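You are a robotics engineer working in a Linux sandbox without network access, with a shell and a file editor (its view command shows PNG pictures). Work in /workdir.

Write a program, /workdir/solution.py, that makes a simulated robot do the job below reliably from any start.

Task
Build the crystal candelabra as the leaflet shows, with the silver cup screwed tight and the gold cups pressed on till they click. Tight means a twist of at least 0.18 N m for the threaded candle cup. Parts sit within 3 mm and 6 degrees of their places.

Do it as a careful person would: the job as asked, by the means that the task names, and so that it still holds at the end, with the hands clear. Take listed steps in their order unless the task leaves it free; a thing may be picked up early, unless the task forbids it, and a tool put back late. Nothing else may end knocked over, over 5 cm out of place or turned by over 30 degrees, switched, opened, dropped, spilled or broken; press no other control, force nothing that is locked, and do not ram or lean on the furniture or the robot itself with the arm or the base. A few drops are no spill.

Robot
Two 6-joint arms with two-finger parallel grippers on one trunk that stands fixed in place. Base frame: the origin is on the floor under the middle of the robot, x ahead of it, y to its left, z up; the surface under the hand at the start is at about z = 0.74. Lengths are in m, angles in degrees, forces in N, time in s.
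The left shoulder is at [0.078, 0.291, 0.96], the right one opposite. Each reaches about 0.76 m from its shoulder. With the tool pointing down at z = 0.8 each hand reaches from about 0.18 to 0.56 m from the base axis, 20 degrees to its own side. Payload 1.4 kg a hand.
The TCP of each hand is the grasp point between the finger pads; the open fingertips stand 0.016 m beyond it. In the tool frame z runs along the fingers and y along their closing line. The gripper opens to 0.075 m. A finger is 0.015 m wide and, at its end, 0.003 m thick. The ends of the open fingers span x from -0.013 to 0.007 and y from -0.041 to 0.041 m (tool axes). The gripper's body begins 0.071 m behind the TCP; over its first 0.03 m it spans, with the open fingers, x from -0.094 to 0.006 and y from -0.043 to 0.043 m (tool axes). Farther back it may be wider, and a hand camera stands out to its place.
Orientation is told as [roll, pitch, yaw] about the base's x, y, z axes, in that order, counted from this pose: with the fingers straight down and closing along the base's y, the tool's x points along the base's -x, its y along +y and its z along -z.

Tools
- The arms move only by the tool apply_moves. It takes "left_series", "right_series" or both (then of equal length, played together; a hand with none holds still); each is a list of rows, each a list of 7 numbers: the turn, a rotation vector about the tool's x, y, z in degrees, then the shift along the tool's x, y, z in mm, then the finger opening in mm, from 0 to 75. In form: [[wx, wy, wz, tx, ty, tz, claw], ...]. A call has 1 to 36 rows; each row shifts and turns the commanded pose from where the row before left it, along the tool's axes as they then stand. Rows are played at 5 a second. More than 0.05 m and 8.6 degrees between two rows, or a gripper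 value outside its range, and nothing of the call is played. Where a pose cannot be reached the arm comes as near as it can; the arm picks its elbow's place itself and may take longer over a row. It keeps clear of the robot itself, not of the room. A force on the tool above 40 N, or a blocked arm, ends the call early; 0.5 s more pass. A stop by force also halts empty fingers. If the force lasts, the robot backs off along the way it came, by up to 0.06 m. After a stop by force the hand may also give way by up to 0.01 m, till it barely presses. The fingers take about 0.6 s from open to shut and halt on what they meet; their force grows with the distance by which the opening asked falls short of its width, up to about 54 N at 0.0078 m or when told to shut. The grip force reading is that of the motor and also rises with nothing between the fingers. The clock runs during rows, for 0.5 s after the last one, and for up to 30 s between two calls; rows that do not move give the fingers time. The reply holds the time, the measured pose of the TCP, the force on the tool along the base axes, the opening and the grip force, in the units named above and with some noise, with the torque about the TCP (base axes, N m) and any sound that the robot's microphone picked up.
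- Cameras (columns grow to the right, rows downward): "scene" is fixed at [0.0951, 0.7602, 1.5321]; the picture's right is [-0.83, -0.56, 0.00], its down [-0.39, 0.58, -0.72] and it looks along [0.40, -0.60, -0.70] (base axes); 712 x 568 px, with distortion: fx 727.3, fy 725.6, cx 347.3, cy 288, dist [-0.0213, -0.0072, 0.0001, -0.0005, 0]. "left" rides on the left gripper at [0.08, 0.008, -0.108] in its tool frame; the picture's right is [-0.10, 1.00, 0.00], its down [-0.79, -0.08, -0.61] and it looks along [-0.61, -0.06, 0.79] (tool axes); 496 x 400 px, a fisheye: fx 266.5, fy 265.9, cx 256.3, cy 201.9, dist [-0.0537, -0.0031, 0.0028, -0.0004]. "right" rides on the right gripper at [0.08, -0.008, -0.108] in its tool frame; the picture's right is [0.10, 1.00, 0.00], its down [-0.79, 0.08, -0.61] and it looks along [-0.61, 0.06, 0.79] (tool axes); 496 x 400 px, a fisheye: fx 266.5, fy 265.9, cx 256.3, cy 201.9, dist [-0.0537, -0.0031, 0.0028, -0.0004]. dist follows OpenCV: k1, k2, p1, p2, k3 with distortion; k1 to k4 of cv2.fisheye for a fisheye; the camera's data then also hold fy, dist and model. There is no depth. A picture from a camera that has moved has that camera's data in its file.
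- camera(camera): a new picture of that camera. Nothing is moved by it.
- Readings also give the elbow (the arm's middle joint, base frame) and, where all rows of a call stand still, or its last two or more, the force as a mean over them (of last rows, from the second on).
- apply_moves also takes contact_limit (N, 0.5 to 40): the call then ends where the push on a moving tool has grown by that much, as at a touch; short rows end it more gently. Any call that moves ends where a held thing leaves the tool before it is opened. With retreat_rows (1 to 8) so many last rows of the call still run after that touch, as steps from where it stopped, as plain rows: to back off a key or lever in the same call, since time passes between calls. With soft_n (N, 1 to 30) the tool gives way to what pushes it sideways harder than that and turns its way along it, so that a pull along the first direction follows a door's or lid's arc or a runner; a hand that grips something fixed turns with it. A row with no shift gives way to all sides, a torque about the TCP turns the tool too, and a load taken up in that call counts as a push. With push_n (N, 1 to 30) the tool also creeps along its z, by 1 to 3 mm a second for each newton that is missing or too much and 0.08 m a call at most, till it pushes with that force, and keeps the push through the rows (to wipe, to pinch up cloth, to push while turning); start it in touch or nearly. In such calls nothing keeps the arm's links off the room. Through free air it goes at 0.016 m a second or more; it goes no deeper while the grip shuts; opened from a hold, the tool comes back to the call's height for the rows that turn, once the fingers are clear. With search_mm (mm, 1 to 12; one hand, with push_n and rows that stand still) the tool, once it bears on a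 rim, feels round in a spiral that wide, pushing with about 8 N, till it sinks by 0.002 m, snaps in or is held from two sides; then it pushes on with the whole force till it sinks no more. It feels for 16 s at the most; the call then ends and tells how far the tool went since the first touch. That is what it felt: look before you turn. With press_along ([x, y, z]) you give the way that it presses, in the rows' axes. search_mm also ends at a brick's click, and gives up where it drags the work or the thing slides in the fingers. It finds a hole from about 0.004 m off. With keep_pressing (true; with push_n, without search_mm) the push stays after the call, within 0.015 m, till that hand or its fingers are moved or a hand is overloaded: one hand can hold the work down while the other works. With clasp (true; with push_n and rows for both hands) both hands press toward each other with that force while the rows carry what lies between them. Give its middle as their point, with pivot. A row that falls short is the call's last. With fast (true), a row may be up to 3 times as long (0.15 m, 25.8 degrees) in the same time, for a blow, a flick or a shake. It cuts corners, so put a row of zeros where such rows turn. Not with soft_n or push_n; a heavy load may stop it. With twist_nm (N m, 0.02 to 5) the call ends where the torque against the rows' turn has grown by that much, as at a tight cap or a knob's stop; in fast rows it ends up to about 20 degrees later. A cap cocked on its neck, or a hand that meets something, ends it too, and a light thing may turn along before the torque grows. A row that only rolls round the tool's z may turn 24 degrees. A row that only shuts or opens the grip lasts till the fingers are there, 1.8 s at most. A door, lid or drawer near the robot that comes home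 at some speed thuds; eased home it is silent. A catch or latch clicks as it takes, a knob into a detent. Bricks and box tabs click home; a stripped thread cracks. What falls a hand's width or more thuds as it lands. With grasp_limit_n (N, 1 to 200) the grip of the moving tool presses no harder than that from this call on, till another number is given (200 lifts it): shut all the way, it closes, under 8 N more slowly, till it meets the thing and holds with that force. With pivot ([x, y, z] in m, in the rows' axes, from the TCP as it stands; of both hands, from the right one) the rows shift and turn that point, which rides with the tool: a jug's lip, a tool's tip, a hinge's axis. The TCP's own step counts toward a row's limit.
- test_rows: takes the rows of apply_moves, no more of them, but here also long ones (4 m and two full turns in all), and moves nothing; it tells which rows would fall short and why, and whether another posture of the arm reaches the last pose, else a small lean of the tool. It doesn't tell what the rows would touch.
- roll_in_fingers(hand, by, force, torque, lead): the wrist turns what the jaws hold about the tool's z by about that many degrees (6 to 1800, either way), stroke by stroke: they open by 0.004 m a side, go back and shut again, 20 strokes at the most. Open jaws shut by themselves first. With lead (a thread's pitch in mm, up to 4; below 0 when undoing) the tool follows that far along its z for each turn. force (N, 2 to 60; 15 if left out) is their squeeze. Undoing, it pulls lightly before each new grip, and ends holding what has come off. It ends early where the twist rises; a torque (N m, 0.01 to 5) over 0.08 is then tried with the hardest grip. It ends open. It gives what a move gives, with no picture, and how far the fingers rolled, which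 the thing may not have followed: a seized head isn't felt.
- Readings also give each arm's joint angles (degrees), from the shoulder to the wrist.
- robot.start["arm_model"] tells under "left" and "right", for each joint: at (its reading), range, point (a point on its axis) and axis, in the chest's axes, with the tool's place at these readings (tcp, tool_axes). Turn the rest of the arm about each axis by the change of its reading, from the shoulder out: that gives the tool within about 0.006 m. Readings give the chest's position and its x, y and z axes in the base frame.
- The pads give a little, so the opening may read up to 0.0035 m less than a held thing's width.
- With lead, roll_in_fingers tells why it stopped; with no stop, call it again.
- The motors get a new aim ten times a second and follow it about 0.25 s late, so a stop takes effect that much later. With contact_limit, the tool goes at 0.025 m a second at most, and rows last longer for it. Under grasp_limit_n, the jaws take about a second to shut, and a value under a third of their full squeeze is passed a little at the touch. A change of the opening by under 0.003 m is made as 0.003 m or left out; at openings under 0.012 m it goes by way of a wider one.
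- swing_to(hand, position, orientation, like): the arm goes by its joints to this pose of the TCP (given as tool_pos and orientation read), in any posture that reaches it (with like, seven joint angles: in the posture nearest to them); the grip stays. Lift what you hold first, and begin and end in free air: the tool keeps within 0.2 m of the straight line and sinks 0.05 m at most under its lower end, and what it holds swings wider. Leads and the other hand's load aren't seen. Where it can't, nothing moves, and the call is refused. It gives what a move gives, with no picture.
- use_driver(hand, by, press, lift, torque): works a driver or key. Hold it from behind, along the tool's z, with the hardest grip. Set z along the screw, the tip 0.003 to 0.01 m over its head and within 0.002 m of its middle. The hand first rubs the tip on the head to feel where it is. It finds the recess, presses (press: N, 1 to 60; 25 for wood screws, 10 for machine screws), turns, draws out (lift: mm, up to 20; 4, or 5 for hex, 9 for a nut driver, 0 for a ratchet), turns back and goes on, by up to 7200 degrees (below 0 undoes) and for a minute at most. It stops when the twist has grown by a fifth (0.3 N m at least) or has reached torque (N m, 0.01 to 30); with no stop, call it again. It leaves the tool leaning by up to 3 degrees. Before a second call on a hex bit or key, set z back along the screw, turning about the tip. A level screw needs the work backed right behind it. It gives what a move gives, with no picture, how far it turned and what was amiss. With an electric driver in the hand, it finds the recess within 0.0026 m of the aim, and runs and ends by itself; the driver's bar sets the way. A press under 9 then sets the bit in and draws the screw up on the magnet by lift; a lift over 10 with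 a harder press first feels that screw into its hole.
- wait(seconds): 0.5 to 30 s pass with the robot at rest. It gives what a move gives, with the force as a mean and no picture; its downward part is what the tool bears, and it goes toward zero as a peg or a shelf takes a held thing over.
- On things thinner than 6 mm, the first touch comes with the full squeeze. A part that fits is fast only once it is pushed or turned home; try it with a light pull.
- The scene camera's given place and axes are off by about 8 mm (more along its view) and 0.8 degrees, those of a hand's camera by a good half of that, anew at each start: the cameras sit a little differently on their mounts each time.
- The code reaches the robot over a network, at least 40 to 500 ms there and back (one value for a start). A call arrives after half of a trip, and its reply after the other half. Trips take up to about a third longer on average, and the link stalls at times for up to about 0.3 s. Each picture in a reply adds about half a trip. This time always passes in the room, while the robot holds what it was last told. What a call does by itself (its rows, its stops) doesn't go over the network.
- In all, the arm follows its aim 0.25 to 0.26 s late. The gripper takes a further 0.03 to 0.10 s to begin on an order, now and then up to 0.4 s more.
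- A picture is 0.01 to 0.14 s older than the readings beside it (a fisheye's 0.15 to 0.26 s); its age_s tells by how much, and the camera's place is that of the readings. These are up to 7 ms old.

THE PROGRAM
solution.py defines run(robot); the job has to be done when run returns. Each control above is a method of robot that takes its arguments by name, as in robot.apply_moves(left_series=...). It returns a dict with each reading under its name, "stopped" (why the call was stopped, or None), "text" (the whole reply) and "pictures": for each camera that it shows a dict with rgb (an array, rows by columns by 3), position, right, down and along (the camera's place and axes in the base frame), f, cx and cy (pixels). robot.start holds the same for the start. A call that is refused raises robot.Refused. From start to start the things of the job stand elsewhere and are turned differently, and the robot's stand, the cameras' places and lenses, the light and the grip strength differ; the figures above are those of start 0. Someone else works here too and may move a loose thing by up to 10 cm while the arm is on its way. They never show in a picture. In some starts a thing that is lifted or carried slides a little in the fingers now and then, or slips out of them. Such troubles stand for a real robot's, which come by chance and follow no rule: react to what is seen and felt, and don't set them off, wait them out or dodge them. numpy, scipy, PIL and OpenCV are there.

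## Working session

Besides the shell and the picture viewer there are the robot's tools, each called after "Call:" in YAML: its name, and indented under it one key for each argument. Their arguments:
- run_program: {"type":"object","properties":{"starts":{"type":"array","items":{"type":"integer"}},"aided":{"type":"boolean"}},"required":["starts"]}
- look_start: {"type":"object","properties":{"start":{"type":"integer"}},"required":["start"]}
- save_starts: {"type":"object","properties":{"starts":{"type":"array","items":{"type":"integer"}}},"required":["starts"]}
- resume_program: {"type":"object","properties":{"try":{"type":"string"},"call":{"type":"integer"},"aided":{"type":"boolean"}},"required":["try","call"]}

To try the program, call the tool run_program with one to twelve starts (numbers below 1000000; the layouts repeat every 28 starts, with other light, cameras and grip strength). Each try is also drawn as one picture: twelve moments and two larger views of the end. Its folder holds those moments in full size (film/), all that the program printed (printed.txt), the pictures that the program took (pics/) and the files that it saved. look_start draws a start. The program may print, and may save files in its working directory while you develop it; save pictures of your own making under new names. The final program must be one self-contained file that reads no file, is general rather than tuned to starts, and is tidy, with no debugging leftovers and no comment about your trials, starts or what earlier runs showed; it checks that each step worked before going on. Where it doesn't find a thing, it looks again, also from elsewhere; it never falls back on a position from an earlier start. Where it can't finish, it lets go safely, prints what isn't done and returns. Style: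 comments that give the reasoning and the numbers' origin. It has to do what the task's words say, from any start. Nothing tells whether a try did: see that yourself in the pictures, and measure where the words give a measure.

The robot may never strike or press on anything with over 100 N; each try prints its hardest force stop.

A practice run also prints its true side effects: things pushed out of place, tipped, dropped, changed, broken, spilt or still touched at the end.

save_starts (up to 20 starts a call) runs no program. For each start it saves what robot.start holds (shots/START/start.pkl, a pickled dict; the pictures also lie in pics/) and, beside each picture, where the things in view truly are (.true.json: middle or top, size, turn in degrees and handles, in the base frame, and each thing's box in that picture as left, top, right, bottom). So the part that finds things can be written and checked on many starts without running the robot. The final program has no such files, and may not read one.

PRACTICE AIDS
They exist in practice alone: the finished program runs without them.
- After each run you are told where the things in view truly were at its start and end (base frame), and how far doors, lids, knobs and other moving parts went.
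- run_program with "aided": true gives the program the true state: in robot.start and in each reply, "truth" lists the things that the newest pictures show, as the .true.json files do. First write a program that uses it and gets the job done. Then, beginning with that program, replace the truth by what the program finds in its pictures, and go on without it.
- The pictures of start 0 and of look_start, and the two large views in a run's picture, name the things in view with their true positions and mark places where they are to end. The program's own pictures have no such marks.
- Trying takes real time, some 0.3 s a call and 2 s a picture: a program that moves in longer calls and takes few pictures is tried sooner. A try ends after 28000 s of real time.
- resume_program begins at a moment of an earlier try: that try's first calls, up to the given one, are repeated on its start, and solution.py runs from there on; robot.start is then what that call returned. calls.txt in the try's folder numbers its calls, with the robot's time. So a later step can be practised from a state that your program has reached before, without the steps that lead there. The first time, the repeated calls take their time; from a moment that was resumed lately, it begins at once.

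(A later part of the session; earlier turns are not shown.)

```bash
cd /workdir; ls; cat tmp/CK; wc -l src/*.py; cat tmp/build.sh
```

```text
old
pics
runs
shots
solution.py
src
start0
tmp
    23 src/00_head.py
   297 src/10_kin.py
    69 src/20_cam.py
   181 src/30_shapes.py
    77 src/32_parts.py
   184 src/40_fit.py
   115 src/45_calib.py
   170 src/47_chart.py
   294 src/50_motion.py
   200 src/55_grips.py
   156 src/60_rig.py
   229 src/62_survey.py
   321 src/64_handle.py
   370 src/66_seat.py
   252 src/70_build.py
    78 src/x_base.py
   139 src/x_dev.py
  3155 total
#!/bin/bash
# build.sh [extra files...]: solution.py = numbered modules + extras
cd /workdir && cat src/[0-9]*.py "$@" > solution.py && python3 -c "compile(open('solution.py').read(),'s','exec')"
```

```bash
cd /workdir; cat src/00_head.py src/10_kin.py src/20_cam.py
```

```text
"""Builds the crystal candelabra of the leaflet with both arms and their hand cameras.

1. Both hands photograph the table. The points that the pictures share calibrate the arms, whose readings are
   some degrees off, and the parts are found by fitting their known shapes to the pictures' edges.
2. The foot is stood on a site where both hands can work on it.
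3. Each part is taken, passed to the other hand if only that can seat it, lined up over its seat under the eyes
   of both cameras, lowered, and looked at again once it is let go. The silver cup is screwed down until the
   twist is reached, and each gold cup is pressed until its click is heard.
4. A step that fails is begun anew, after a search for whatever has slipped or has been moved.

The classes build on each other: Rig (arms and known things), Surveyor, Handler, Fitter, Builder.
"""
import collections
import functools
import math

import cv2
import numpy as np
from scipy import ndimage
from scipy.sparse.csgraph import dijkstra
from scipy.spatial import ConvexHull, cKDTree
from scipy.spatial.distance import cdist
from scipy.spatial.transform import Rotation
# ======================================================================================
# Small helpers. Lengths are metres and angles radians unless a name says otherwise.
# ======================================================================================

MM = 0.001
DEG = math.pi / 180
TABLE = 0.74
UP = np.array([0.0, 0.0, 1.0])
HANDS = ("left", "right")
SIDE = {"left": 1.0, "right": -1.0}
OTHER = {"left": "right", "right": "left"}


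class Trouble(Exception):
    """A step did not work out; the caller may look again and retry."""


class Surprise(Trouble):
    """A thing is not where it was thought to be; the way that was tried is not at fault."""


class Slip(Surprise):
    """A part has left the fingers."""


class Blocked(Trouble):
    """An arm has met something on its way."""


class NoWay(Trouble):
    """An arm cannot get to a posture; nothing has moved."""


def norm(v):
    return np.linalg.norm(v, axis=-1)


def unit(v):
    return v / np.maximum(norm(v), 1e-12)[..., None]


def grid(*axes):
    return np.stack(np.meshgrid(*axes, indexing="ij"), -1)


def flat(angle):
    """The level unit vector with this heading."""
    return np.stack([np.cos(angle), np.sin(angle), np.zeros_like(angle)], -1)


def about(axis, angle):
    """Rotation matrices about the coordinate axis 0, 1 or 2."""
    c, s = np.cos(angle), np.sin(angle)
    i, j = (axis + 1) % 3, (axis + 2) % 3
    R = np.zeros(np.shape(angle) + (3, 3))
    R[..., axis, axis] = 1
    R[..., i, i], R[..., i, j], R[..., j, i], R[..., j, j] = c, -s, s, c
    return R


def turn(rotvec):
    return Rotation.from_rotvec(rotvec).as_matrix()


def rotvec(R):
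    return Rotation.from_matrix(R).as_rotvec()


def skew(v):
    """The matrix of the cross product with v."""
    return np.cross(np.eye(3), v[..., None, :])


def swing(a, b):
    """The smallest rotation that takes the unit vector a to b."""
    axis = np.cross(a, b)
    return turn(unit(axis) * math.atan2(norm(axis), a @ b))


def attitude(heading, lean, bank=0.0):
    """Tool axes: fingers leaning from straight down toward a heading, banked about them."""
    return about(2, heading) @ about(1, math.pi - np.asarray(lean)) @ about(2, bank)


def apply(R, v):
    return (R @ np.asarray(v, float)[..., None])[..., 0]


class Pose:
    """One rigid placement or a stack of them: axes R (as columns) and origin p."""

    def __init__(self, R, p):
        self.R, self.p = np.asarray(R, float), np.asarray(p, float)

    def __matmul__(self, other):
        if isinstance(other, Pose):
            return Pose(self.R @ other.R, self.p + apply(self.R, other.p))
        return self.p + (np.asarray(other) @ self.R.T if self.R.ndim == 2 else apply(self.R, other))

    def __getitem__(self, index):
        count = np.broadcast_shapes(self.R.shape[:-2], self.p.shape[:-1])
        return Pose(np.broadcast_to(self.R, count + (3, 3))[index], np.broadcast_to(self.p, count + (3,))[index])

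    @staticmethod
    def stack(poses):
        return Pose([pose.R for pose in poses], [pose.p for pose in poses])

    def inv(self):
        back = self.R.swapaxes(-1, -2)
        return Pose(back, -apply(back, self.p))

    def local(self, points):
        """The points in this pose's own frame."""
        return (points - self.p) @ self.R if self.R.ndim == 2 else apply(self.R.swapaxes(-1, -2), points - self.p)

    def shifted(self, shift):
        return Pose(self.R, self.p + shift)

    def turned(self, R, pivot):
        return Pose(R @ self.R, pivot + apply(R, self.p - pivot))

    def minus(self, other):
        """The turn and the shift (base axes) that lead from the other pose to this one."""
        return np.r_[rotvec(self.R @ other.R.T), self.p - other.p]

    def plus(self, move):
        return Pose(turn(move[..., :3]) @ self.R, self.p + move[..., 3:])

    @property
    def axis(self):
        return self.R[..., 2]


def spun(angles):
    """Turns about a thing's own axis."""
    return Pose(about(2, angles), np.zeros(3))


def placed(place):
    return Pose(np.eye(3), place)


# ======================================================================================
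# The arms. The link lengths are those of robot.start["arm_model"], turned back to the
# posture with the upper arm upright and the forearm and fingers pointing ahead; the six
# angles here count from that posture, with the same signs for both arms.
# ======================================================================================

LINKS = np.array([[0, 0, 0], [0.02, 0, 0], [0, 0, 0.264], [0.245, 0, 0.06], [0.074, 0, 0], [0, 0, 0]])
JOINT_AXES = (2, 1, 1, 1, 2, 0)
TOOL_AXES = np.array([[0.0, 0, 1], [0, 1, 0], [-1, 0, 0]])
WRIST = np.array([-0.044, 0, -0.1663])  # where the last two joint axes cross, in the tool frame
# The joints' ranges from robot.start["arm_model"], counted from that posture.
LOWEST = np.array([-148, -88, -88, -88, -88, -118]) * DEG
HIGHEST = np.array([148, 118, 85, 88, 88, 118]) * DEG
# The controller keeps the readings within that range; the joints' own stops go by the true angles, which are
# known to about this much.
DOUBT = 2 * DEG
# From here on the elbow is within 2 mm of full stretch, where the force reading runs wild.
STRETCHED = -66 * DEG
# How stiffly the joints follow their command (N m per rad), from their lag under a known weight.
STIFFNESS = np.array([400, 400, 450, 14, 12, 10])
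NO_LOAD = np.zeros(6)  # a load is a force on the hand (base axes) and the point where it acts (tool frame)
# Rough mass (kg) and its middle for the links from the upper arm on. They only shape the sag,
# whose size the calibration finds.
LINK_MASSES = ((1.5, (0, 0, 0.13)), (1.0, (0.125, 0, 0.05)), (0.45, (0.055, 0, 0.04)),
               (0.4, (0.035, 0, 0)), (0.65, (0.065, 0, 0)))


def stated_base(hand):
    """The arm's first axis, at the height of its shoulder."""
    return Pose(np.eye(3), [0.06, 0.3 * SIDE[hand], 0.96])


def from_shoulder(points):
    """The level distance of points from the nearer arm's first axis."""
    x, y, _ = stated_base("left").p
    return np.hypot(points[..., 0] - x, np.abs(points[..., 1]) - y)


def link_frames(base, q):
    """Origins (..., 6, 3) and axes (..., 6, 3, 3) of the links at joint angles q (..., 6)."""
    R, p = base.R, base.p + np.zeros(q.shape[:-1] + (3,))
    origins, axes = [], []
    for k in range(6):
        p = p + R @ LINKS[k]
        R = R @ about(JOINT_AXES[k], q[..., k])
        origins.append(p)
        axes.append(R)
    return np.stack(origins, -2), np.stack(axes, -3)


def forward(base, q):
    """The tool's pose at joint angles q."""
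    origins, axes = link_frames(base, q)
    R = axes[..., 5, :, :] @ TOOL_AXES
    return Pose(R, origins[..., 5, :] - R @ WRIST)


def inverse(base, tool):
    """Joint angles (elbow up) for one or many tool poses; NaN where out of reach."""
    w = base.local(tool.p + tool.R @ WRIST)
    yaw = np.arctan2(w[..., 1], w[..., 0])
    L = about(2, -yaw) @ base.R.T @ tool.R @ TOOL_AXES.T
    pitch = np.arctan2(-L[..., 2, 0], L[..., 0, 0])
    x = np.hypot(w[..., 0], w[..., 1]) - LINKS[1, 0] - LINKS[4, 0] * np.cos(pitch)
    z = w[..., 2] + LINKS[4, 0] * np.sin(pitch)
    upper, fore, far = LINKS[2, 2], norm(LINKS[3]), np.hypot(x, z)
    with np.errstate(invalid="ignore"):
        lift = np.arctan2(x, z) - np.arccos((upper**2 + far**2 - fore**2) / (2 * upper * far))
        elbow = math.pi - np.arccos((upper**2 + fore**2 - far**2) / (2 * upper * fore))
    elbow = elbow - math.atan2(LINKS[3, 0], LINKS[3, 2])
    return np.stack([yaw, lift, elbow, pitch - lift - elbow, np.arcsin(np.clip(L[..., 1, 0], -1, 1)),
                     np.arctan2(-L[..., 1, 2], L[..., 1, 1])], -1)


def joint_axes(axes):
    return np.stack([axes[..., k, :, JOINT_AXES[k]] for k in range(6)], -2)


def gravity_torque(base, q):
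    origins, axes = link_frames(base, q)
    along, torque = joint_axes(axes), np.zeros(q.shape)
    for k, (mass, middle) in enumerate(LINK_MASSES, 1):
        lever = (origins[..., k, :] + axes[..., k, :, :] @ middle)[..., None, :] - origins[..., :k + 1, :]
        torque[..., :k + 1] += (along[..., :k + 1, :] * np.cross(lever, -9.81 * mass * UP)).sum(-1)
    return torque


def load_torque(base, q, load):
    origins, axes = link_frames(base, q)
    lever = (forward(base, q) @ load[3:])[..., None, :] - origins
    return (joint_axes(axes) * np.cross(lever, load[:3])).sum(-1)


def camera_mount(hand):
    """The camera's stated place in the tool frame (axes: right, down, along)."""
    s = SIDE[hand]
    along, right = unit(np.array([-0.609, -0.0597 * s, 0.791])), np.array([-0.0975 * s, 0.9952, 0])
    down = unit(np.cross(along, right))
    return Pose(np.stack([np.cross(down, along), down, along], 1), [0.08, 0.008 * s, -0.108])


class ArmModel:
    """Where an arm truly is for its readings.

    The joints read with an offset and give under the arm's weight, the camera sits off its mount
    and the arm off its stand. `errors` holds 6 offsets, 6 sags (rad per N m), the mount's turn
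    and shift, and the stand's turn and shift.
    """

    # Their usual values and their scatter: the task gives 2 to 6 degrees at the fingertips, nearly all of it from
    # the three soft wrist joints, and some 5 mm and half a degree for a camera.
    USUAL = np.r_[np.zeros(6), np.array([0, 0.035, 0.04, 0.3, 0.8, 0]) * DEG, np.zeros(6),
                  0, -1.15 * DEG, 0, 4 * MM, 0, -5.5 * MM]
    SCATTER = np.r_[np.array([0.5, 0.5, 0.5, 2, 2, 3]) * DEG, np.array([1e-3, 0.01, 0.01, 0.05, 0.2, 1e-3]) * DEG,
                    [0.3 * DEG] * 3, 6 * MM, 2.5 * MM, 6 * MM, [0.3 * DEG] * 3, [5 * MM] * 3]

    def __init__(self, hand):
        self.hand, self.stated = hand, stated_base(hand)
        self.set(self.USUAL.copy())

    def set(self, errors):
        mount = camera_mount(self.hand)
        self.errors = errors
        self.mount = Pose(turn(errors[12:15]) @ mount.R, mount.p + errors[15:18])
        self.base = Pose(turn(errors[18:21]), self.stated.p + errors[21:24])

    def torque(self, q, load):
        return gravity_torque(self.base, q) + load_torque(self.base, q, load)

    def true_joints(self, read, torque):
        return read + self.errors[:6] + self.errors[6:12] * torque

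    def read_joints(self, true, load):
        read = true - self.errors[:6]
        return read - self.errors[6:12] * self.torque(read, load)

    def camera(self, read, torque):
        return forward(self.base, self.true_joints(read, torque)) @ self.mount

    def camera_slopes(self, read, torque):
        """How the camera turns and shifts (6 rows, base axes) with each of the errors."""
        origins, axes = link_frames(self.base, self.true_joints(read, torque))
        along, tool, eye = joint_axes(axes), axes[5] @ TOOL_AXES, self.camera(read, torque).p
        joints = np.c_[along, np.cross(along, eye - origins)].T
        zero, one = np.zeros((3, 3)), np.eye(3)
        return np.c_[joints, joints * torque, np.r_[tool, zero], np.r_[zero, tool],
                     np.r_[one, -skew(eye - self.base.p)], np.r_[zero, one]]

    def slack(self, q):
        """How far the true angles q are from the nearest joint stop; negative when out of reach."""
        read, true = (np.minimum(angles - LOWEST, HIGHEST - angles).min(-1) for angles in (q - self.errors[:6], q))
        # Near full stretch a millimetre takes twice as much of the elbow's angle as elsewhere, or more.
        return np.nan_to_num(np.minimum.reduce([read, true - DOUBT, (q[..., 2] - STRETCHED) / 2]), nan=-1.0)


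# ======================================================================================
# Pictures, and the calibration of both arms from them
# ======================================================================================

class Picture:
    """One picture of a hand camera with the camera's true place; `others` are the bodies of the other arm."""

    def __init__(self, data, model, gap, others=(), load=NO_LOAD):
        self.model, self.hand, self.others = model, model.hand, list(others)
        self.rgb = np.asarray(data["rgb"], np.uint8)
        self.focal = np.array([data["f"], data["fy"]])
        self.middle = np.array([data["cx"], data["cy"]])
        self.bend = np.r_[np.asarray(data["dist"], float)[::-1], 1.0]
        axes = np.array([data["right"], data["down"], data["along"]]).T
        told = Pose(turn(rotvec(axes)), data["position"])
        self.read = inverse(model.stated, told @ camera_mount(self.hand).inv())
        self.torque = model.torque(self.read, load)
        self.place()
        self.free = self.off_gripper(gap)

    @property
    @functools.lru_cache(10)  # an edge map takes 10 MB, and a fit uses eight pictures at most
    def edges(self):
        return EdgeMap(self.rgb)

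    def off_gripper(self, gap):
        """The pixels that show neither the hand's own gripper nor the black rim of the fisheye."""
        lit = cv2.blur(self.rgb.max(2), (3, 3)) > 14
        rows, columns = np.indices(lit.shape)
        centre = np.hypot(columns - self.middle[0], rows - self.middle[1]) < 0.9 * self.focal[0]
        free = cv2.erode((lit | centre).astype(np.uint8), np.ones((9, 9), np.uint8), borderValue=0)
        return self.blank(free, gripper(self.hand, self.tool, gap)[:3])

    def blank(self, mask, bodies):
        """Clear the pixels of a mask that show these bodies, and three more all round."""
        for body in bodies:
            for solid in body.shape.solids:
                local = self.camera.local(body.pose @ solid.creases[0])
                if len(local := local[local[:, 2] > 0]):
                    outline = cv2.convexHull((self.pixels(local) * 4).astype(np.int32))
                    cv2.fillConvexPoly(mask, outline, 0, shift=2)
                    cv2.polylines(mask, [outline], True, 0, 6, shift=2)
        return mask

    def place(self, nudge=np.zeros(6)):
        """Place the camera by the arm's model, nudged by a small turn and shift."""
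        camera = self.model.camera(self.read, self.torque)
        self.camera = Pose(turn(nudge[:3]) @ camera.R, camera.p + nudge[3:])
        self.tool = self.camera @ self.model.mount.inv()

    def pixels(self, local):
        """Pixels of points given in the camera's own axes (OpenCV's fisheye model)."""
        off = np.hypot(local[..., 0], local[..., 1])
        theta = np.arctan2(off, local[..., 2])
        reach = theta * np.polyval(self.bend, np.minimum(theta, 1.4) ** 2) / np.maximum(off, 1e-9)
        return self.middle + self.focal * local[..., :2] * reach[..., None]

    def project(self, points):
        return self.pixels(self.camera.local(points))

    def local_rays(self, pixels):
        """The lines of sight through pixels, in the camera's own axes."""
        xy = (pixels - self.middle) / self.focal
        theta = reach = np.maximum(norm(xy), 1e-9)
        for _ in range(8):
            theta = reach / np.polyval(self.bend, theta**2)
        return np.concatenate([xy * (np.sin(theta) / reach)[..., None], np.cos(theta)[..., None]], -1)
```

```bash
cd /workdir; cat src/30_shapes.py src/32_parts.py src/40_fit.py
```

```text
# ======================================================================================
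# Shapes. One description serves to keep clear of a thing (signed distance, surface dots)
# and to find it in a picture (the edges that it shows from a given eye).
# ======================================================================================

def spaced(length, step):
    """Evenly spread shares of a length, about a step apart."""
    count = max(1, int(math.ceil(length / step)))
    return (np.arange(count) + 0.5) / count


class Lathe:
    """A turned solid: its section as (radius, height) corners in mm, anticlockwise."""

    CELL, BORDER = 0.2 * MM, 12 * MM

    def __init__(self, section, at=(0, 0, 0)):
        self.at, self.corners = np.array(at) * MM, np.array(section, float) * MM
        self.sides = np.roll(self.corners, -1, 0) - self.corners
        self.normals = unit(self.sides[:, ::-1] * [1, -1])
        self.outer = 2 * self.corners[:, 0] + self.sides[:, 0] > 0  # the axis itself is no surface
        self.low = np.array([0, self.corners[:, 1].min() - self.BORDER])
        self.high = self.corners.max(0) + self.BORDER
        self.creases = self.rings()

    def around(self, rz, angle):
        return flat(angle) * rz[..., :1] + UP * rz[..., 1:]

    def rings(self):
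        """Points on the corner circles: place, tangent, the two faces' normals, length."""
        counts = np.where(self.corners[:, 0] > 0, np.clip(self.corners[:, 0] * 3200, 20, 90), 0).astype(int)
        k = np.repeat(np.arange(len(counts)), counts)
        angle = np.concatenate([spaced(n, 1) for n in counts if n]) * 2 * math.pi
        return (self.at + self.around(self.corners[k], angle), flat(angle + math.pi / 2),
                self.around(self.normals[k - 1], angle), self.around(self.normals[k], angle),
                2 * math.pi * self.corners[k, 0] / counts[k])

    def flanks(self, eye):
        """Points on the straight lines along which the cones turn away from the eye."""
        eye = eye - self.at
        with np.errstate(divide="ignore", invalid="ignore"):
            cos = (((self.corners - [0, eye[2]]) * self.normals).sum(1) / (self.normals[:, 0] * norm(eye[:2])))
        sides = np.nonzero(self.outer & (np.abs(cos) < 1))[0]
        shares = [spaced(norm(self.sides[k]), 2 * MM) for k in sides] * 2
        counts = np.array([len(s) for s in shares], int)
        k = np.repeat(np.r_[sides, sides], counts)
        angle = math.atan2(eye[1], eye[0]) + np.arccos(cos[k]) * np.repeat([1] * len(sides) + [-1] * len(sides), counts)
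        rz = self.corners[k] + self.sides[k] * np.concatenate(shares + [[]])[:, None]
        return (self.at + self.around(rz, angle), self.around(unit(self.sides[k]), angle),
                self.around(self.normals[k], angle), norm(self.sides[k]) / np.repeat(counts, counts))

    def table(self):
        """The signed distance from the section, over radius and height."""
        rz = grid(*[np.arange(a, b + self.CELL, self.CELL) for a, b in zip(self.low, self.high)])
        gap, inside = np.full(rz.shape[:2], 1.0), np.zeros(rz.shape[:2], bool)
        for corner, side in zip(self.corners[self.outer], self.sides[self.outer]):
            off = rz - corner
            gap = np.minimum(gap, norm(off - np.clip(off @ side / (side @ side), 0, 1)[..., None] * side))
            if side[1]:
                share = (off[..., 1] + 1e-8) / side[1]
                inside ^= (share >= 0) & (share < 1) & (off[..., 0] < share * side[0])
        return np.where(inside, -gap, gap)

    def distance(self, points):
        """Signed distance; beyond the table's border it is told rather too short than too long."""
        points = points - self.at
        r, z = np.hypot(points[..., 0], points[..., 1]), points[..., 2]
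        near_r, near_z = np.minimum(r, self.high[0]), np.clip(z, self.low[1], self.high[1])
        row, column = (near_r / self.CELL + 0.5).astype(int), ((near_z - self.low[1]) / self.CELL + 0.5).astype(int)
        return self.table[row, column] + 0.7 * np.hypot(r - near_r, z - near_z)

    def dots(self, step):
        rz = np.concatenate([corner + side * (spaced(norm(side), step)[:, None] - 0.5 / math.ceil(norm(side) / step))
                             for corner, side in zip(self.corners[self.outer], self.sides[self.outer])]
                            + [self.corners[~self.outer]])
        return self.at + np.concatenate([self.around(p, 2 * math.pi * spaced(p[0] * 8, step)) for p in rz])


class Convex:
    """The hull of some corners (mm)."""

    def __init__(self, corners):
        self.corners = np.array(corners, float) * MM
        hull = ConvexHull(self.corners)
        self.faces, self.planes = hull.simplices, np.unique(hull.equations.round(6), axis=0)
        rows = []
        for i, neighbours in enumerate(hull.neighbors):
            for corner, k in enumerate(neighbours):
                one, two = hull.equations[[i, k], :3]
                if i < k and one @ two < 0.9999:
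                    a, b = self.corners[np.delete(self.faces[i], corner)]
                    shares = spaced(norm(b - a), 2.5 * MM)
                    rows += [(a + (b - a) * s, unit(b - a), one, two, norm(b - a) / len(shares)) for s in shares]
        self.creases = [np.array(column) for column in zip(*rows)]

    @staticmethod
    def box(x, y, z):
        return Convex([(a, b, c) for a in x for b in y for c in z])

    def flanks(self, eye):
        return np.zeros((0, 3)), np.zeros((0, 3)), np.zeros((0, 3)), np.zeros(0)

    def distance(self, points):
        return (points @ self.planes[:, :3].T + self.planes[:, 3]).max(-1)

    def dots(self, step):
        dots = [self.corners]
        for a, b, c in self.corners[self.faces]:
            u, v = np.meshgrid(*[np.linspace(0, 1, int(norm(side) / step * 2) + 2) for side in (b - a, c - a)])
            dots.append(a + u[u + v <= 1, None] * (b - a) + v[u + v <= 1, None] * (c - a))
        return np.concatenate(dots)


def thin_out(points, step):
    """One of the points for each cell of this size."""
    return points[np.sort(np.unique(np.round(points / step).astype(int), axis=0, return_index=True)[1])]


class Shape:
    """A union of solids, with dots on its surface about `step` mm apart."""

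    def __init__(self, name, solids, step=3.0):
        self.name, self.solids = name, solids
        dots = np.concatenate([solid.dots(step * MM) for solid in solids])
        self.hull = dots[ConvexHull(dots).vertices]
        self.corners = thin_out(self.hull, 10 * MM)
        self.dots = thin_out(np.r_[self.hull, dots], 0.8 * step * MM)
        self.middle = (dots.min(0) + dots.max(0)) / 2
        self.radius = norm(dots - self.middle).max()
        self.creases = [np.concatenate(column) for column in zip(*[solid.creases for solid in solids])]

    def distance(self, points):
        return np.minimum.reduce([solid.distance(points) for solid in self.solids])

    def edges(self, eye):
        """Outlines and sharp creases that face the eye: points, tangents, outward normals, weights."""
        points, tangents, one, two, length = self.creases
        front = ((eye - points) * one).sum(1) > 0, ((eye - points) * two).sum(1) > 0
        outline = front[0] != front[1]
        # A crease between two lit faces shows from some 40 degrees on, and less clearly than an outline.
        keep = outline | (front[0] & front[1] & ((one * two).sum(1) < 0.75))
        found = [(points[keep], tangents[keep], unit(one + two)[keep], (length * np.where(outline, 1, 0.6))[keep])]
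        return [np.concatenate(column) for column in zip(*found, *[solid.flanks(eye) for solid in self.solids])]


class Body:
    """A shape at a pose."""

    def __init__(self, shape, pose):
        self.shape, self.pose = shape, pose

    @property
    def middle(self):
        return self.pose @ self.shape.middle

    def dots(self):
        return self.pose @ self.shape.dots

    def distance(self, points):
        return self.shape.distance(self.pose.local(points))


def hidden(points, eye, bodies):
    """Which points a body or the table hides from the eye (by marching along each line of sight)."""
    way, far = unit(eye - points), norm(eye - points)
    blocked = points[:, 2] < TABLE - 2 * MM
    for body in bodies:
        along = ((body.middle - points) * way).sum(1)
        half = np.sqrt(np.maximum(body.shape.radius**2 - norm(body.middle - points) ** 2 + along**2, 0))
        gone, end = np.maximum(along - half, 0), np.minimum(along + half, far - 15 * MM)
        live = np.nonzero(~blocked & (gone < end))[0]
        start, heading = body.pose.local(points), way @ body.pose.R
        while len(live):
            gap = body.shape.distance(start[live] + heading[live] * gone[live, None])
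            blocked[live[gap < 0]] = True
            gone[live] += np.maximum(gap, 1 * MM + 0.02 * gone[live])
            live = live[(gap >= 0) & (gone[live] < end[live])]
    return blocked


# The kit's parts, each upright as in the leaflet with its lowest point at the origin. The sections
# (mm) are fitted to close-up pictures of the parts, good to about 0.3 mm.

def bead(radius, height):
    """A faceted ball with flat ends and a bore."""
    end, belt = (0.52 * radius, 0), (0.87 * radius, 0.2 * height)
    half = [(4.4, 0), end, belt]
    return Lathe(half + [(radius, height / 2)] + [(r, height - z) for r, z in half[::-1]])


def cup(stem, bore):
    """A candle cup on a stem of this length."""
    return Lathe([(bore, 0), (9, 0), (9, stem), (14.5, stem + 5), (14.5, stem + 27), (12.5, stem + 27),
                  (11, stem + 22), (11, stem + 5), (0, stem + 5), (0, stem + 2), (3.8, stem + 2), (3.8, 1.5)])


ROD_TOP = 170
FOOT = Shape("foot", [Lathe([(0, 0), (66, 0), (66, 9.5), (61.5, 12.7), (20, 19.3), (14, 26), (0, 26)]),
                      Lathe([(0, 20), (3.6, 20), (3.6, ROD_TOP - 1.7), (2.4, ROD_TOP), (0, ROD_TOP)])], 4)
LARGE_BALL = Shape("large ball", [bead(21, 34)])
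SMALL_BALL = Shape("small ball", [bead(18, 30)])
RING = Shape("spacer ring", [Lathe([(5.7, 0), (10.5, 0), (14, 2.2), (14, 11.8), (10.5, 14), (5.7, 14), (4.4, 12),
                                    (4.4, 2)])])
DISH = Shape("drip dish", [Lathe([(5.5, 0), (24.5, 0), (27, 3), (27, 12), (23.5, 12), (23.5, 4), (5.5, 4)])])
DROP = Shape("drop", [Lathe([(0, 0), (4.2, 13), (4, 47), (8, 47), (8, 57), (5, 60), (3.5, 60), (2.5, 62.5),
                             (0, 62.5)])], 2)
GOLD_CUP = Shape("gold cup", [cup(8, 5.3)])
SILVER_CUP = Shape("silver cup", [cup(14, 4.4)])
CANDLE = Shape("candle", [Lathe([(0, 0), (10.2, 0), (10.2, 89), (1.5, 89), (4, 95), (0, 106)])])
# The cross arm has a post with a peg at either end, and four eyes for the drops.
POST = [(0, 0), (12.8, 0), (12.8, 10), (7.3, 15), (7.3, 19), (12, 25), (12, 28), (3.9, 28), (3.9, 39.5), (2.3, 42),
        (0, 42)]
POSTS = np.array([(120, 0, 0), (-120, 0, 0)])
EYES = np.array([(60, 0, 0), (-60, 0, 0), (0, 60, 0), (0, -60, 0)])
CROSS_ARM = Shape("cross arm", [
    Lathe([(5.6, 0), (14, 0), (14, 16), (5.6, 16), (4.4, 14), (4.4, 2)]), *[Lathe(POST, at) for at in POSTS],
    *[Lathe([(6.2, 0), (10.5, 0), (10.5, 10), (6.2, 10)], at) for at in EYES],
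    *[Convex.box((s * a, s * b), (-5.3, 5.3), (0, 10)) for s in (1, -1) for a, b in ((11, 53), (67, 110))],
    *[Convex.box((-5.3, 5.3), (s * 11, s * 53), (0, 10)) for s in (1, -1)]])
# The two wooden blocks that belong to the kit's packing: an empty one, and the one that the candles stand in.
EMPTY_BLOCK = Shape("empty block", [Convex.box((-100, 100), (-22, 22), (0, 56))], 5)
CANDLE_BLOCK = Shape("candle block", [Convex.box((-95, 95), (-27, 27), (0, 26))], 5)
CANDLE_HOLES = np.array([(-62, 0, 5), (0, 0, 5), (62, 0, 5)])

# Weight (N) and the height of its middle (mm), from the arm's lag with the part in hand.
WEIGHTS = {FOOT: (13.5, 9), LARGE_BALL: (0.8, 17), SMALL_BALL: (0.5, 15), RING: (0.4, 7), DISH: (0.3, 4),
           DROP: (0.2, 47), GOLD_CUP: (0.5, 16), SILVER_CUP: (0.5, 20), CANDLE: (0.25, 42), CROSS_ARM: (3.0, 8)}

# The gripper in the tool frame (mm), carved from pictures that each hand took of the other. A finger
# is given with its pad at y = 0, as rows of height, back edge, front edge and thickness.
FINGER_ROWS = (((16, -2, 7, 3), (0, -17.5, 7.3, 6.5)), ((0, -17.5, 7.3, 6.5), (-40, -64, 8, 23), (-55, -90, 8, 29)),
               ((-55, -90, 8, 29), (-70, -90, 8, 29)))
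FINGERS = [Shape("finger", [Convex([(x, s * y, z) for z, back, front, thick in rows for x in (back, front)
                                    for y in (0, thick)]) for rows in FINGER_ROWS], 5) for s in (1, -1)]
PALM = Shape("palm", [Convex.box((-95, 7), (-44, 44), (-88, -69)), Convex.box((-95, -35), (-44, 44), (-69, -56)),
                      Lathe([(0, -205), (31, -205), (31, -84), (0, -84)], (-44, 0, 0))], 8)
CAMERA = {hand: Shape("camera", [Convex.box((74, 101), np.array([-13, 13]) + 8 * side, (-134, -107)),
                                 Convex.box((-15, 76), np.array([-5, 5]) + 8 * side, (-126, -114))], 6)
          for hand, side in SIDE.items()}


def gripper(hand, tool, gap):
    """The bodies of a hand at a tool pose, fingers first."""
    half = tool.R[..., 1] * np.asarray(gap)[..., None] / 2
    fingers = [Body(shape, tool.shifted(side * half)) for shape, side in zip(FINGERS, (1, -1))]
    return fingers + [Body(PALM, tool), Body(CAMERA[hand], tool)]


# Hulls of the upper arm, the forearm and the wrist with its motor, each in its link's axes (mm); they are some
# 5 mm larger than the links show in the other hand's pictures.
LINK_SHAPES = {1: Shape("upper arm", [Convex.box((-40, 40), (-48, 48), (-40, 304))], 15),
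               2: Shape("forearm", [Convex([(x + a, y, z + b) for x, z in ((0, 0), (50, 60), (245, 60))
                                            for a in (-36, 36) for b in (-36, 36) for y in (-40, 40)])], 12),
               3: Shape("wrist", [Convex([(x, y, z) for x, z in ((-34, -34), (-34, 36), (28, 98), (108, 98), (108, -34))
                                          for y in (-36, 36)])], 10)}


# ======================================================================================
# Fitting shapes to the edges in pictures
# ======================================================================================

def sample(image, pixels, mode=cv2.INTER_LINEAR):
    """The image's values at any array of pixels; zero outside."""
    spots = np.ascontiguousarray(pixels, np.float32).reshape(-1, 2)
    padded = np.zeros((-(-len(spots) // 1024) * 1024 + 1024, 2), np.float32)
    padded[:len(spots)] = spots
    values = cv2.remap(image, padded.reshape(-1, 1024, 2), None, mode)
    return values.reshape((-1,) + image.shape[2:])[:len(spots)].reshape(pixels.shape[:-1] + image.shape[2:])


class EdgeMap:
    """A picture's colour gradients, and from them how strongly an edge of each direction shows."""

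    # Brightness and two colour differences. Those count more, since shadows leave them alone.
    CHANNELS = np.array([[0.33, 0.34, 0.33], [0.8, -0.8, 0], [0.4, 0.4, -0.8]], np.float32)

    def __init__(self, rgb):
        image = cv2.GaussianBlur(rgb.astype(np.float32) @ self.CHANNELS.T, (0, 0), 0.6)
        self.dx, self.dy = (cv2.Scharr(image, cv2.CV_32F, *d) / 32 for d in ((1, 0), (0, 1)))
        xx, yy, xy = ((a * b).sum(2) for a, b in ((self.dx, self.dx), (self.dy, self.dy), (self.dx, self.dy)))
        self.grain = math.sqrt(np.percentile((xx + yy)[100:300, 100:400], 30)) + 0.2
        usual = cv2.GaussianBlur(xx + yy, (0, 0), 1.5) + (2.5 * self.grain) ** 2
        # Doubled-angle form: against a curve's doubled normal it gives about 1 on an edge along the
        # curve, -1 on one across it, and nothing on average in clutter.
        field = np.stack([xx - yy, 2 * xy], -1) / usual[..., None]
        self.fields = {0: field / np.maximum(norm(field), 1)[..., None]}

    def agreement(self, pixels, normals, blur=0):
        """How well the picture, within about `blur` pixels, shows edges with these normals."""
        if blur not in self.fields:
            self.fields[blur] = cv2.GaussianBlur(self.fields[0], (0, 0), blur) * math.hypot(1, blur)
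        field, x, y = sample(self.fields[blur], pixels), normals[..., 0], normals[..., 1]
        return field[..., 0] * (x * x - y * y) + field[..., 1] * 2 * x * y

    def peaks(self, pixels, normals, reach):
        """Edges met along each normal: their offsets (pixels) and their strengths (0 to 1, 0 for none)."""
        steps = np.arange(-reach - 0.5, reach + 0.6, 0.5)
        spots = pixels[:, None] + normals[:, None] * steps[:, None]
        dx, dy = sample(self.dx, spots, cv2.INTER_CUBIC), sample(self.dy, spots, cv2.INTER_CUBIC)
        x, y = normals[:, 0, None, None], normals[:, 1, None, None]
        across, along = norm(dx * x + dy * y), norm(dy * x - dx * y)
        before, here, after = across[:, :-2], across[:, 1:-1], across[:, 2:]
        offset = steps[1:-1] + 0.25 * (after - before) / np.maximum(2 * here - before - after, 1e-6)
        clear = np.maximum(here**2 - 3 * along[:, 1:-1] ** 2, 0)
        strength = clear / (here**2 + (3 * self.grain) ** 2) * np.sqrt(here / (across.max(1)[:, None] + 1e-6))
        peak = (here > before) & (here >= after)
        return np.where(peak, offset, 0), strength * peak


def freedom(shift, tilt=0.0, spin=0.0, axes=np.eye(3)):
    """How far a pose may be off (one sigma), as columns of turn and shift, in the given axes."""
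    sizes = np.r_[tilt, tilt, spin, np.broadcast_to(shift, 3)]
    return (np.kron(np.eye(2), axes) * sizes)[:, sizes > 0]


class Guess:
    """Bodies that move as one, their freedom about a pivot, and how far from it their edges count."""

    def __init__(self, bodies, free, pivot=None, within=np.inf):
        self.bodies, self.free, self.within = bodies, free, within
        self.pivot = bodies[0].middle if pivot is None else pivot
        self.start, self.state = [body.pose for body in bodies], np.zeros(free.shape[1])
        self.score = self.seen = 0.0

    def set(self, state):
        """Move the bodies by so many sigmas of each freedom."""
        self.state, move = state, self.free @ state
        for body, pose in zip(self.bodies, self.start):
            body.pose = pose.turned(turn(move[:3]), self.pivot).shifted(move[3:])

    @property
    def centre(self):
        return self.pivot + self.free[3:] @ self.state

    def edges(self, picture, others):
        edges = visible_edges(self.bodies, picture, others)
        return [column[norm(edges[0] - self.centre) < self.within] for column in edges]


def visible_edges(bodies, picture, others):
    """Edge points of the bodies that the picture shows: places, tangents and weights (pixels of edge)."""
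    eye, found = picture.camera.p, []
    for body in bodies:
        points, tangents, normals, weights = body.shape.edges(body.pose.local(eye))
        found.append((body.pose @ points, tangents @ body.pose.R.T, normals @ body.pose.R.T, weights))
    points, tangents, normals, weights = [np.concatenate(column) for column in zip(*found)]
    keep = np.nonzero(sample(picture.free, picture.project(points), cv2.INTER_NEAREST))[0]
    keep = keep[~hidden(points[keep] + 0.4 * MM * normals[keep], eye, list(bodies) + others + picture.others)]
    points, tangents = points[keep], tangents[keep]
    shown = norm(np.cross(tangents, unit(points - eye))) * picture.focal[0] / norm(points - eye)
    return points, tangents, weights[keep] * shown


def edge_normals(picture, points, tangents):
    """Where edge points lie in the picture, and the directions across the edges there."""
    pixels = picture.project(points)
    return pixels, unit(picture.project(points + 1e-4 * tangents) - pixels)[..., ::-1] * [1, -1]


def search(guess, pictures, others, count=600, blur=1.0):
    """Move the guess to where it agrees best with the pictures (turning it by a few degrees at most).

    Tries `count` states over its freedom, then more round the best of them; returns the best merit.
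    """
    random, centre, views = np.random.default_rng(0), guess.centre, [guess.edges(p, others) for p in pictures]

    def merits(states, blur):
        moves = (states - guess.state) @ guess.free.T
        R, total = turn(moves[:, :3]).transpose(0, 2, 1), -2 * (states**2).sum(1)
        for picture, (points, tangents, weights) in zip(pictures, views):
            every = len(points) // 100 + 1  # a hundred points a picture are enough here
            moved = centre + moves[:, None, 3:] + (points[::every] - centre) @ R
            pixels, normals = edge_normals(picture, moved, tangents[::every] @ R)
            total += picture.edges.agreement(pixels, normals, blur) @ weights[::every] * every
        return total

    size = len(guess.state)
    states = np.r_[[guess.state], random.normal(0, 1.1, (count, size))]
    best = states[np.argsort(-merits(states, blur))[:8]]
    states = (best + random.normal(0, min(0.4, 1.5 * count ** (-1 / size)), (count // 16, 8, size))).reshape(-1, size)
    states = np.r_[best, states]
    total = merits(states, min(blur, 1.0))
    guess.set(states[np.argmax(total)])
    return total.max()


def displacement(bodies, picture, others):
    """By how much one picture shows these bodies off their places, if it clearly does (7 % more merit)."""
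    axes = swing(UP, unit(bodies[0].middle - picture.camera.p))
    near, far = (Guess([Body(body.shape, body.pose) for body in bodies], freedom([size, size, size / 2], axes=axes))
                 for size in (0.4 * MM, 3 * MM))
    here, there = (search(guess, [picture], others, 600, 1.5) for guess in (near, far))
    return (far.centre - far.pivot) * (there > 1.07 * here + 20)


def fit(guesses, pictures, others=(), reach=4.0, play=1.0):
    """Draw the guesses onto the pictures' edges, from up to `reach` pixels away.

    Each camera may be off a little too, alike for all guesses, so their places relative to each
    other come out better than their own. Sets each guess's score (0 to 1) and pixels of edge seen.
    """
    ends = np.cumsum([0] + [len(g.state) for g in guesses] + [6] * len(pictures))
    blocks = [slice(a, b) for a, b in zip(ends, ends[1:])]
    cameras = blocks[len(guesses):]
    loose, nudges = np.r_[[0.1 * DEG] * 3, [0.3 * MM] * 3] * play, np.zeros((len(pictures), 6))
    tolerances = np.r_[np.geomspace(reach / 2, 0.6, 5), 0.6]
    for round_, tolerance in enumerate(tolerances):
        if round_ % 3 == 0:  # which edges show changes little from round to round
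            rest = [list(others) + [b for h in guesses if h is not g for b in h.bodies] for g in guesses]
            edges = [[g.edges(p, r) for p in pictures] for g, r in zip(guesses, rest)]
            frames = [g.bodies[0].pose.inv() for g in guesses]
        now = np.concatenate([g.state for g in guesses] + [nudges.ravel()])
        H, b = np.eye(len(now)), -now
        for guess, block, frame, views in zip(guesses, blocks, frames, edges):
            moved, guess.score, guess.seen = guess.bodies[0].pose @ frame, 0.0, 1e-6
            for picture, own, nudge, (points, tangents, weights) in zip(pictures, cameras, nudges * loose, views):
                if not len(points):
                    continue
                eye = picture.camera.p
                points, tangents = moved @ points, tangents @ moved.R.T
                shown = points + nudge[3:] + np.cross(nudge[:3], points - eye)
                pixels, normals = edge_normals(picture, shown, tangents)
                offsets, strengths = picture.edges.peaks(pixels, normals, max(2.0, round(2.5 * tolerance)))
                pull = strengths * np.exp(-0.5 * (offsets / tolerance) ** 2)
                miss, sure = (pull * offsets).sum(1) / (pull.sum(1) + 1e-9), pull.max(1)
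                beside = picture.project(shown[:, None] + 1e-5 * np.eye(3))
                slope = ((beside - pixels[:, None]) * normals[:, None]).sum(2) / 1e-5
                J = np.zeros((len(points), len(now)))
                J[:, block] = np.c_[np.cross(points - guess.centre, slope), slope] @ guess.free
                J[:, own] = np.c_[np.cross(points - eye, slope), slope] * loose
                # An edge's errors hang together over some 8 pixels of its length.
                weighted = J.T * (weights * sure / 8 / tolerance**2)
                H, b = H + weighted @ J, b + weighted @ miss
                guess.score, guess.seen = guess.score + weights @ sure, guess.seen + weights.sum()
            guess.score /= guess.seen
        now = now + 1.3 * np.linalg.solve(H, b)  # a little over the step, since the pull of an edge falls short
        for guess, block in zip(guesses, blocks):
            guess.set(now[block])
        nudges = now[ends[len(guesses)]:].reshape(-1, 6)
```

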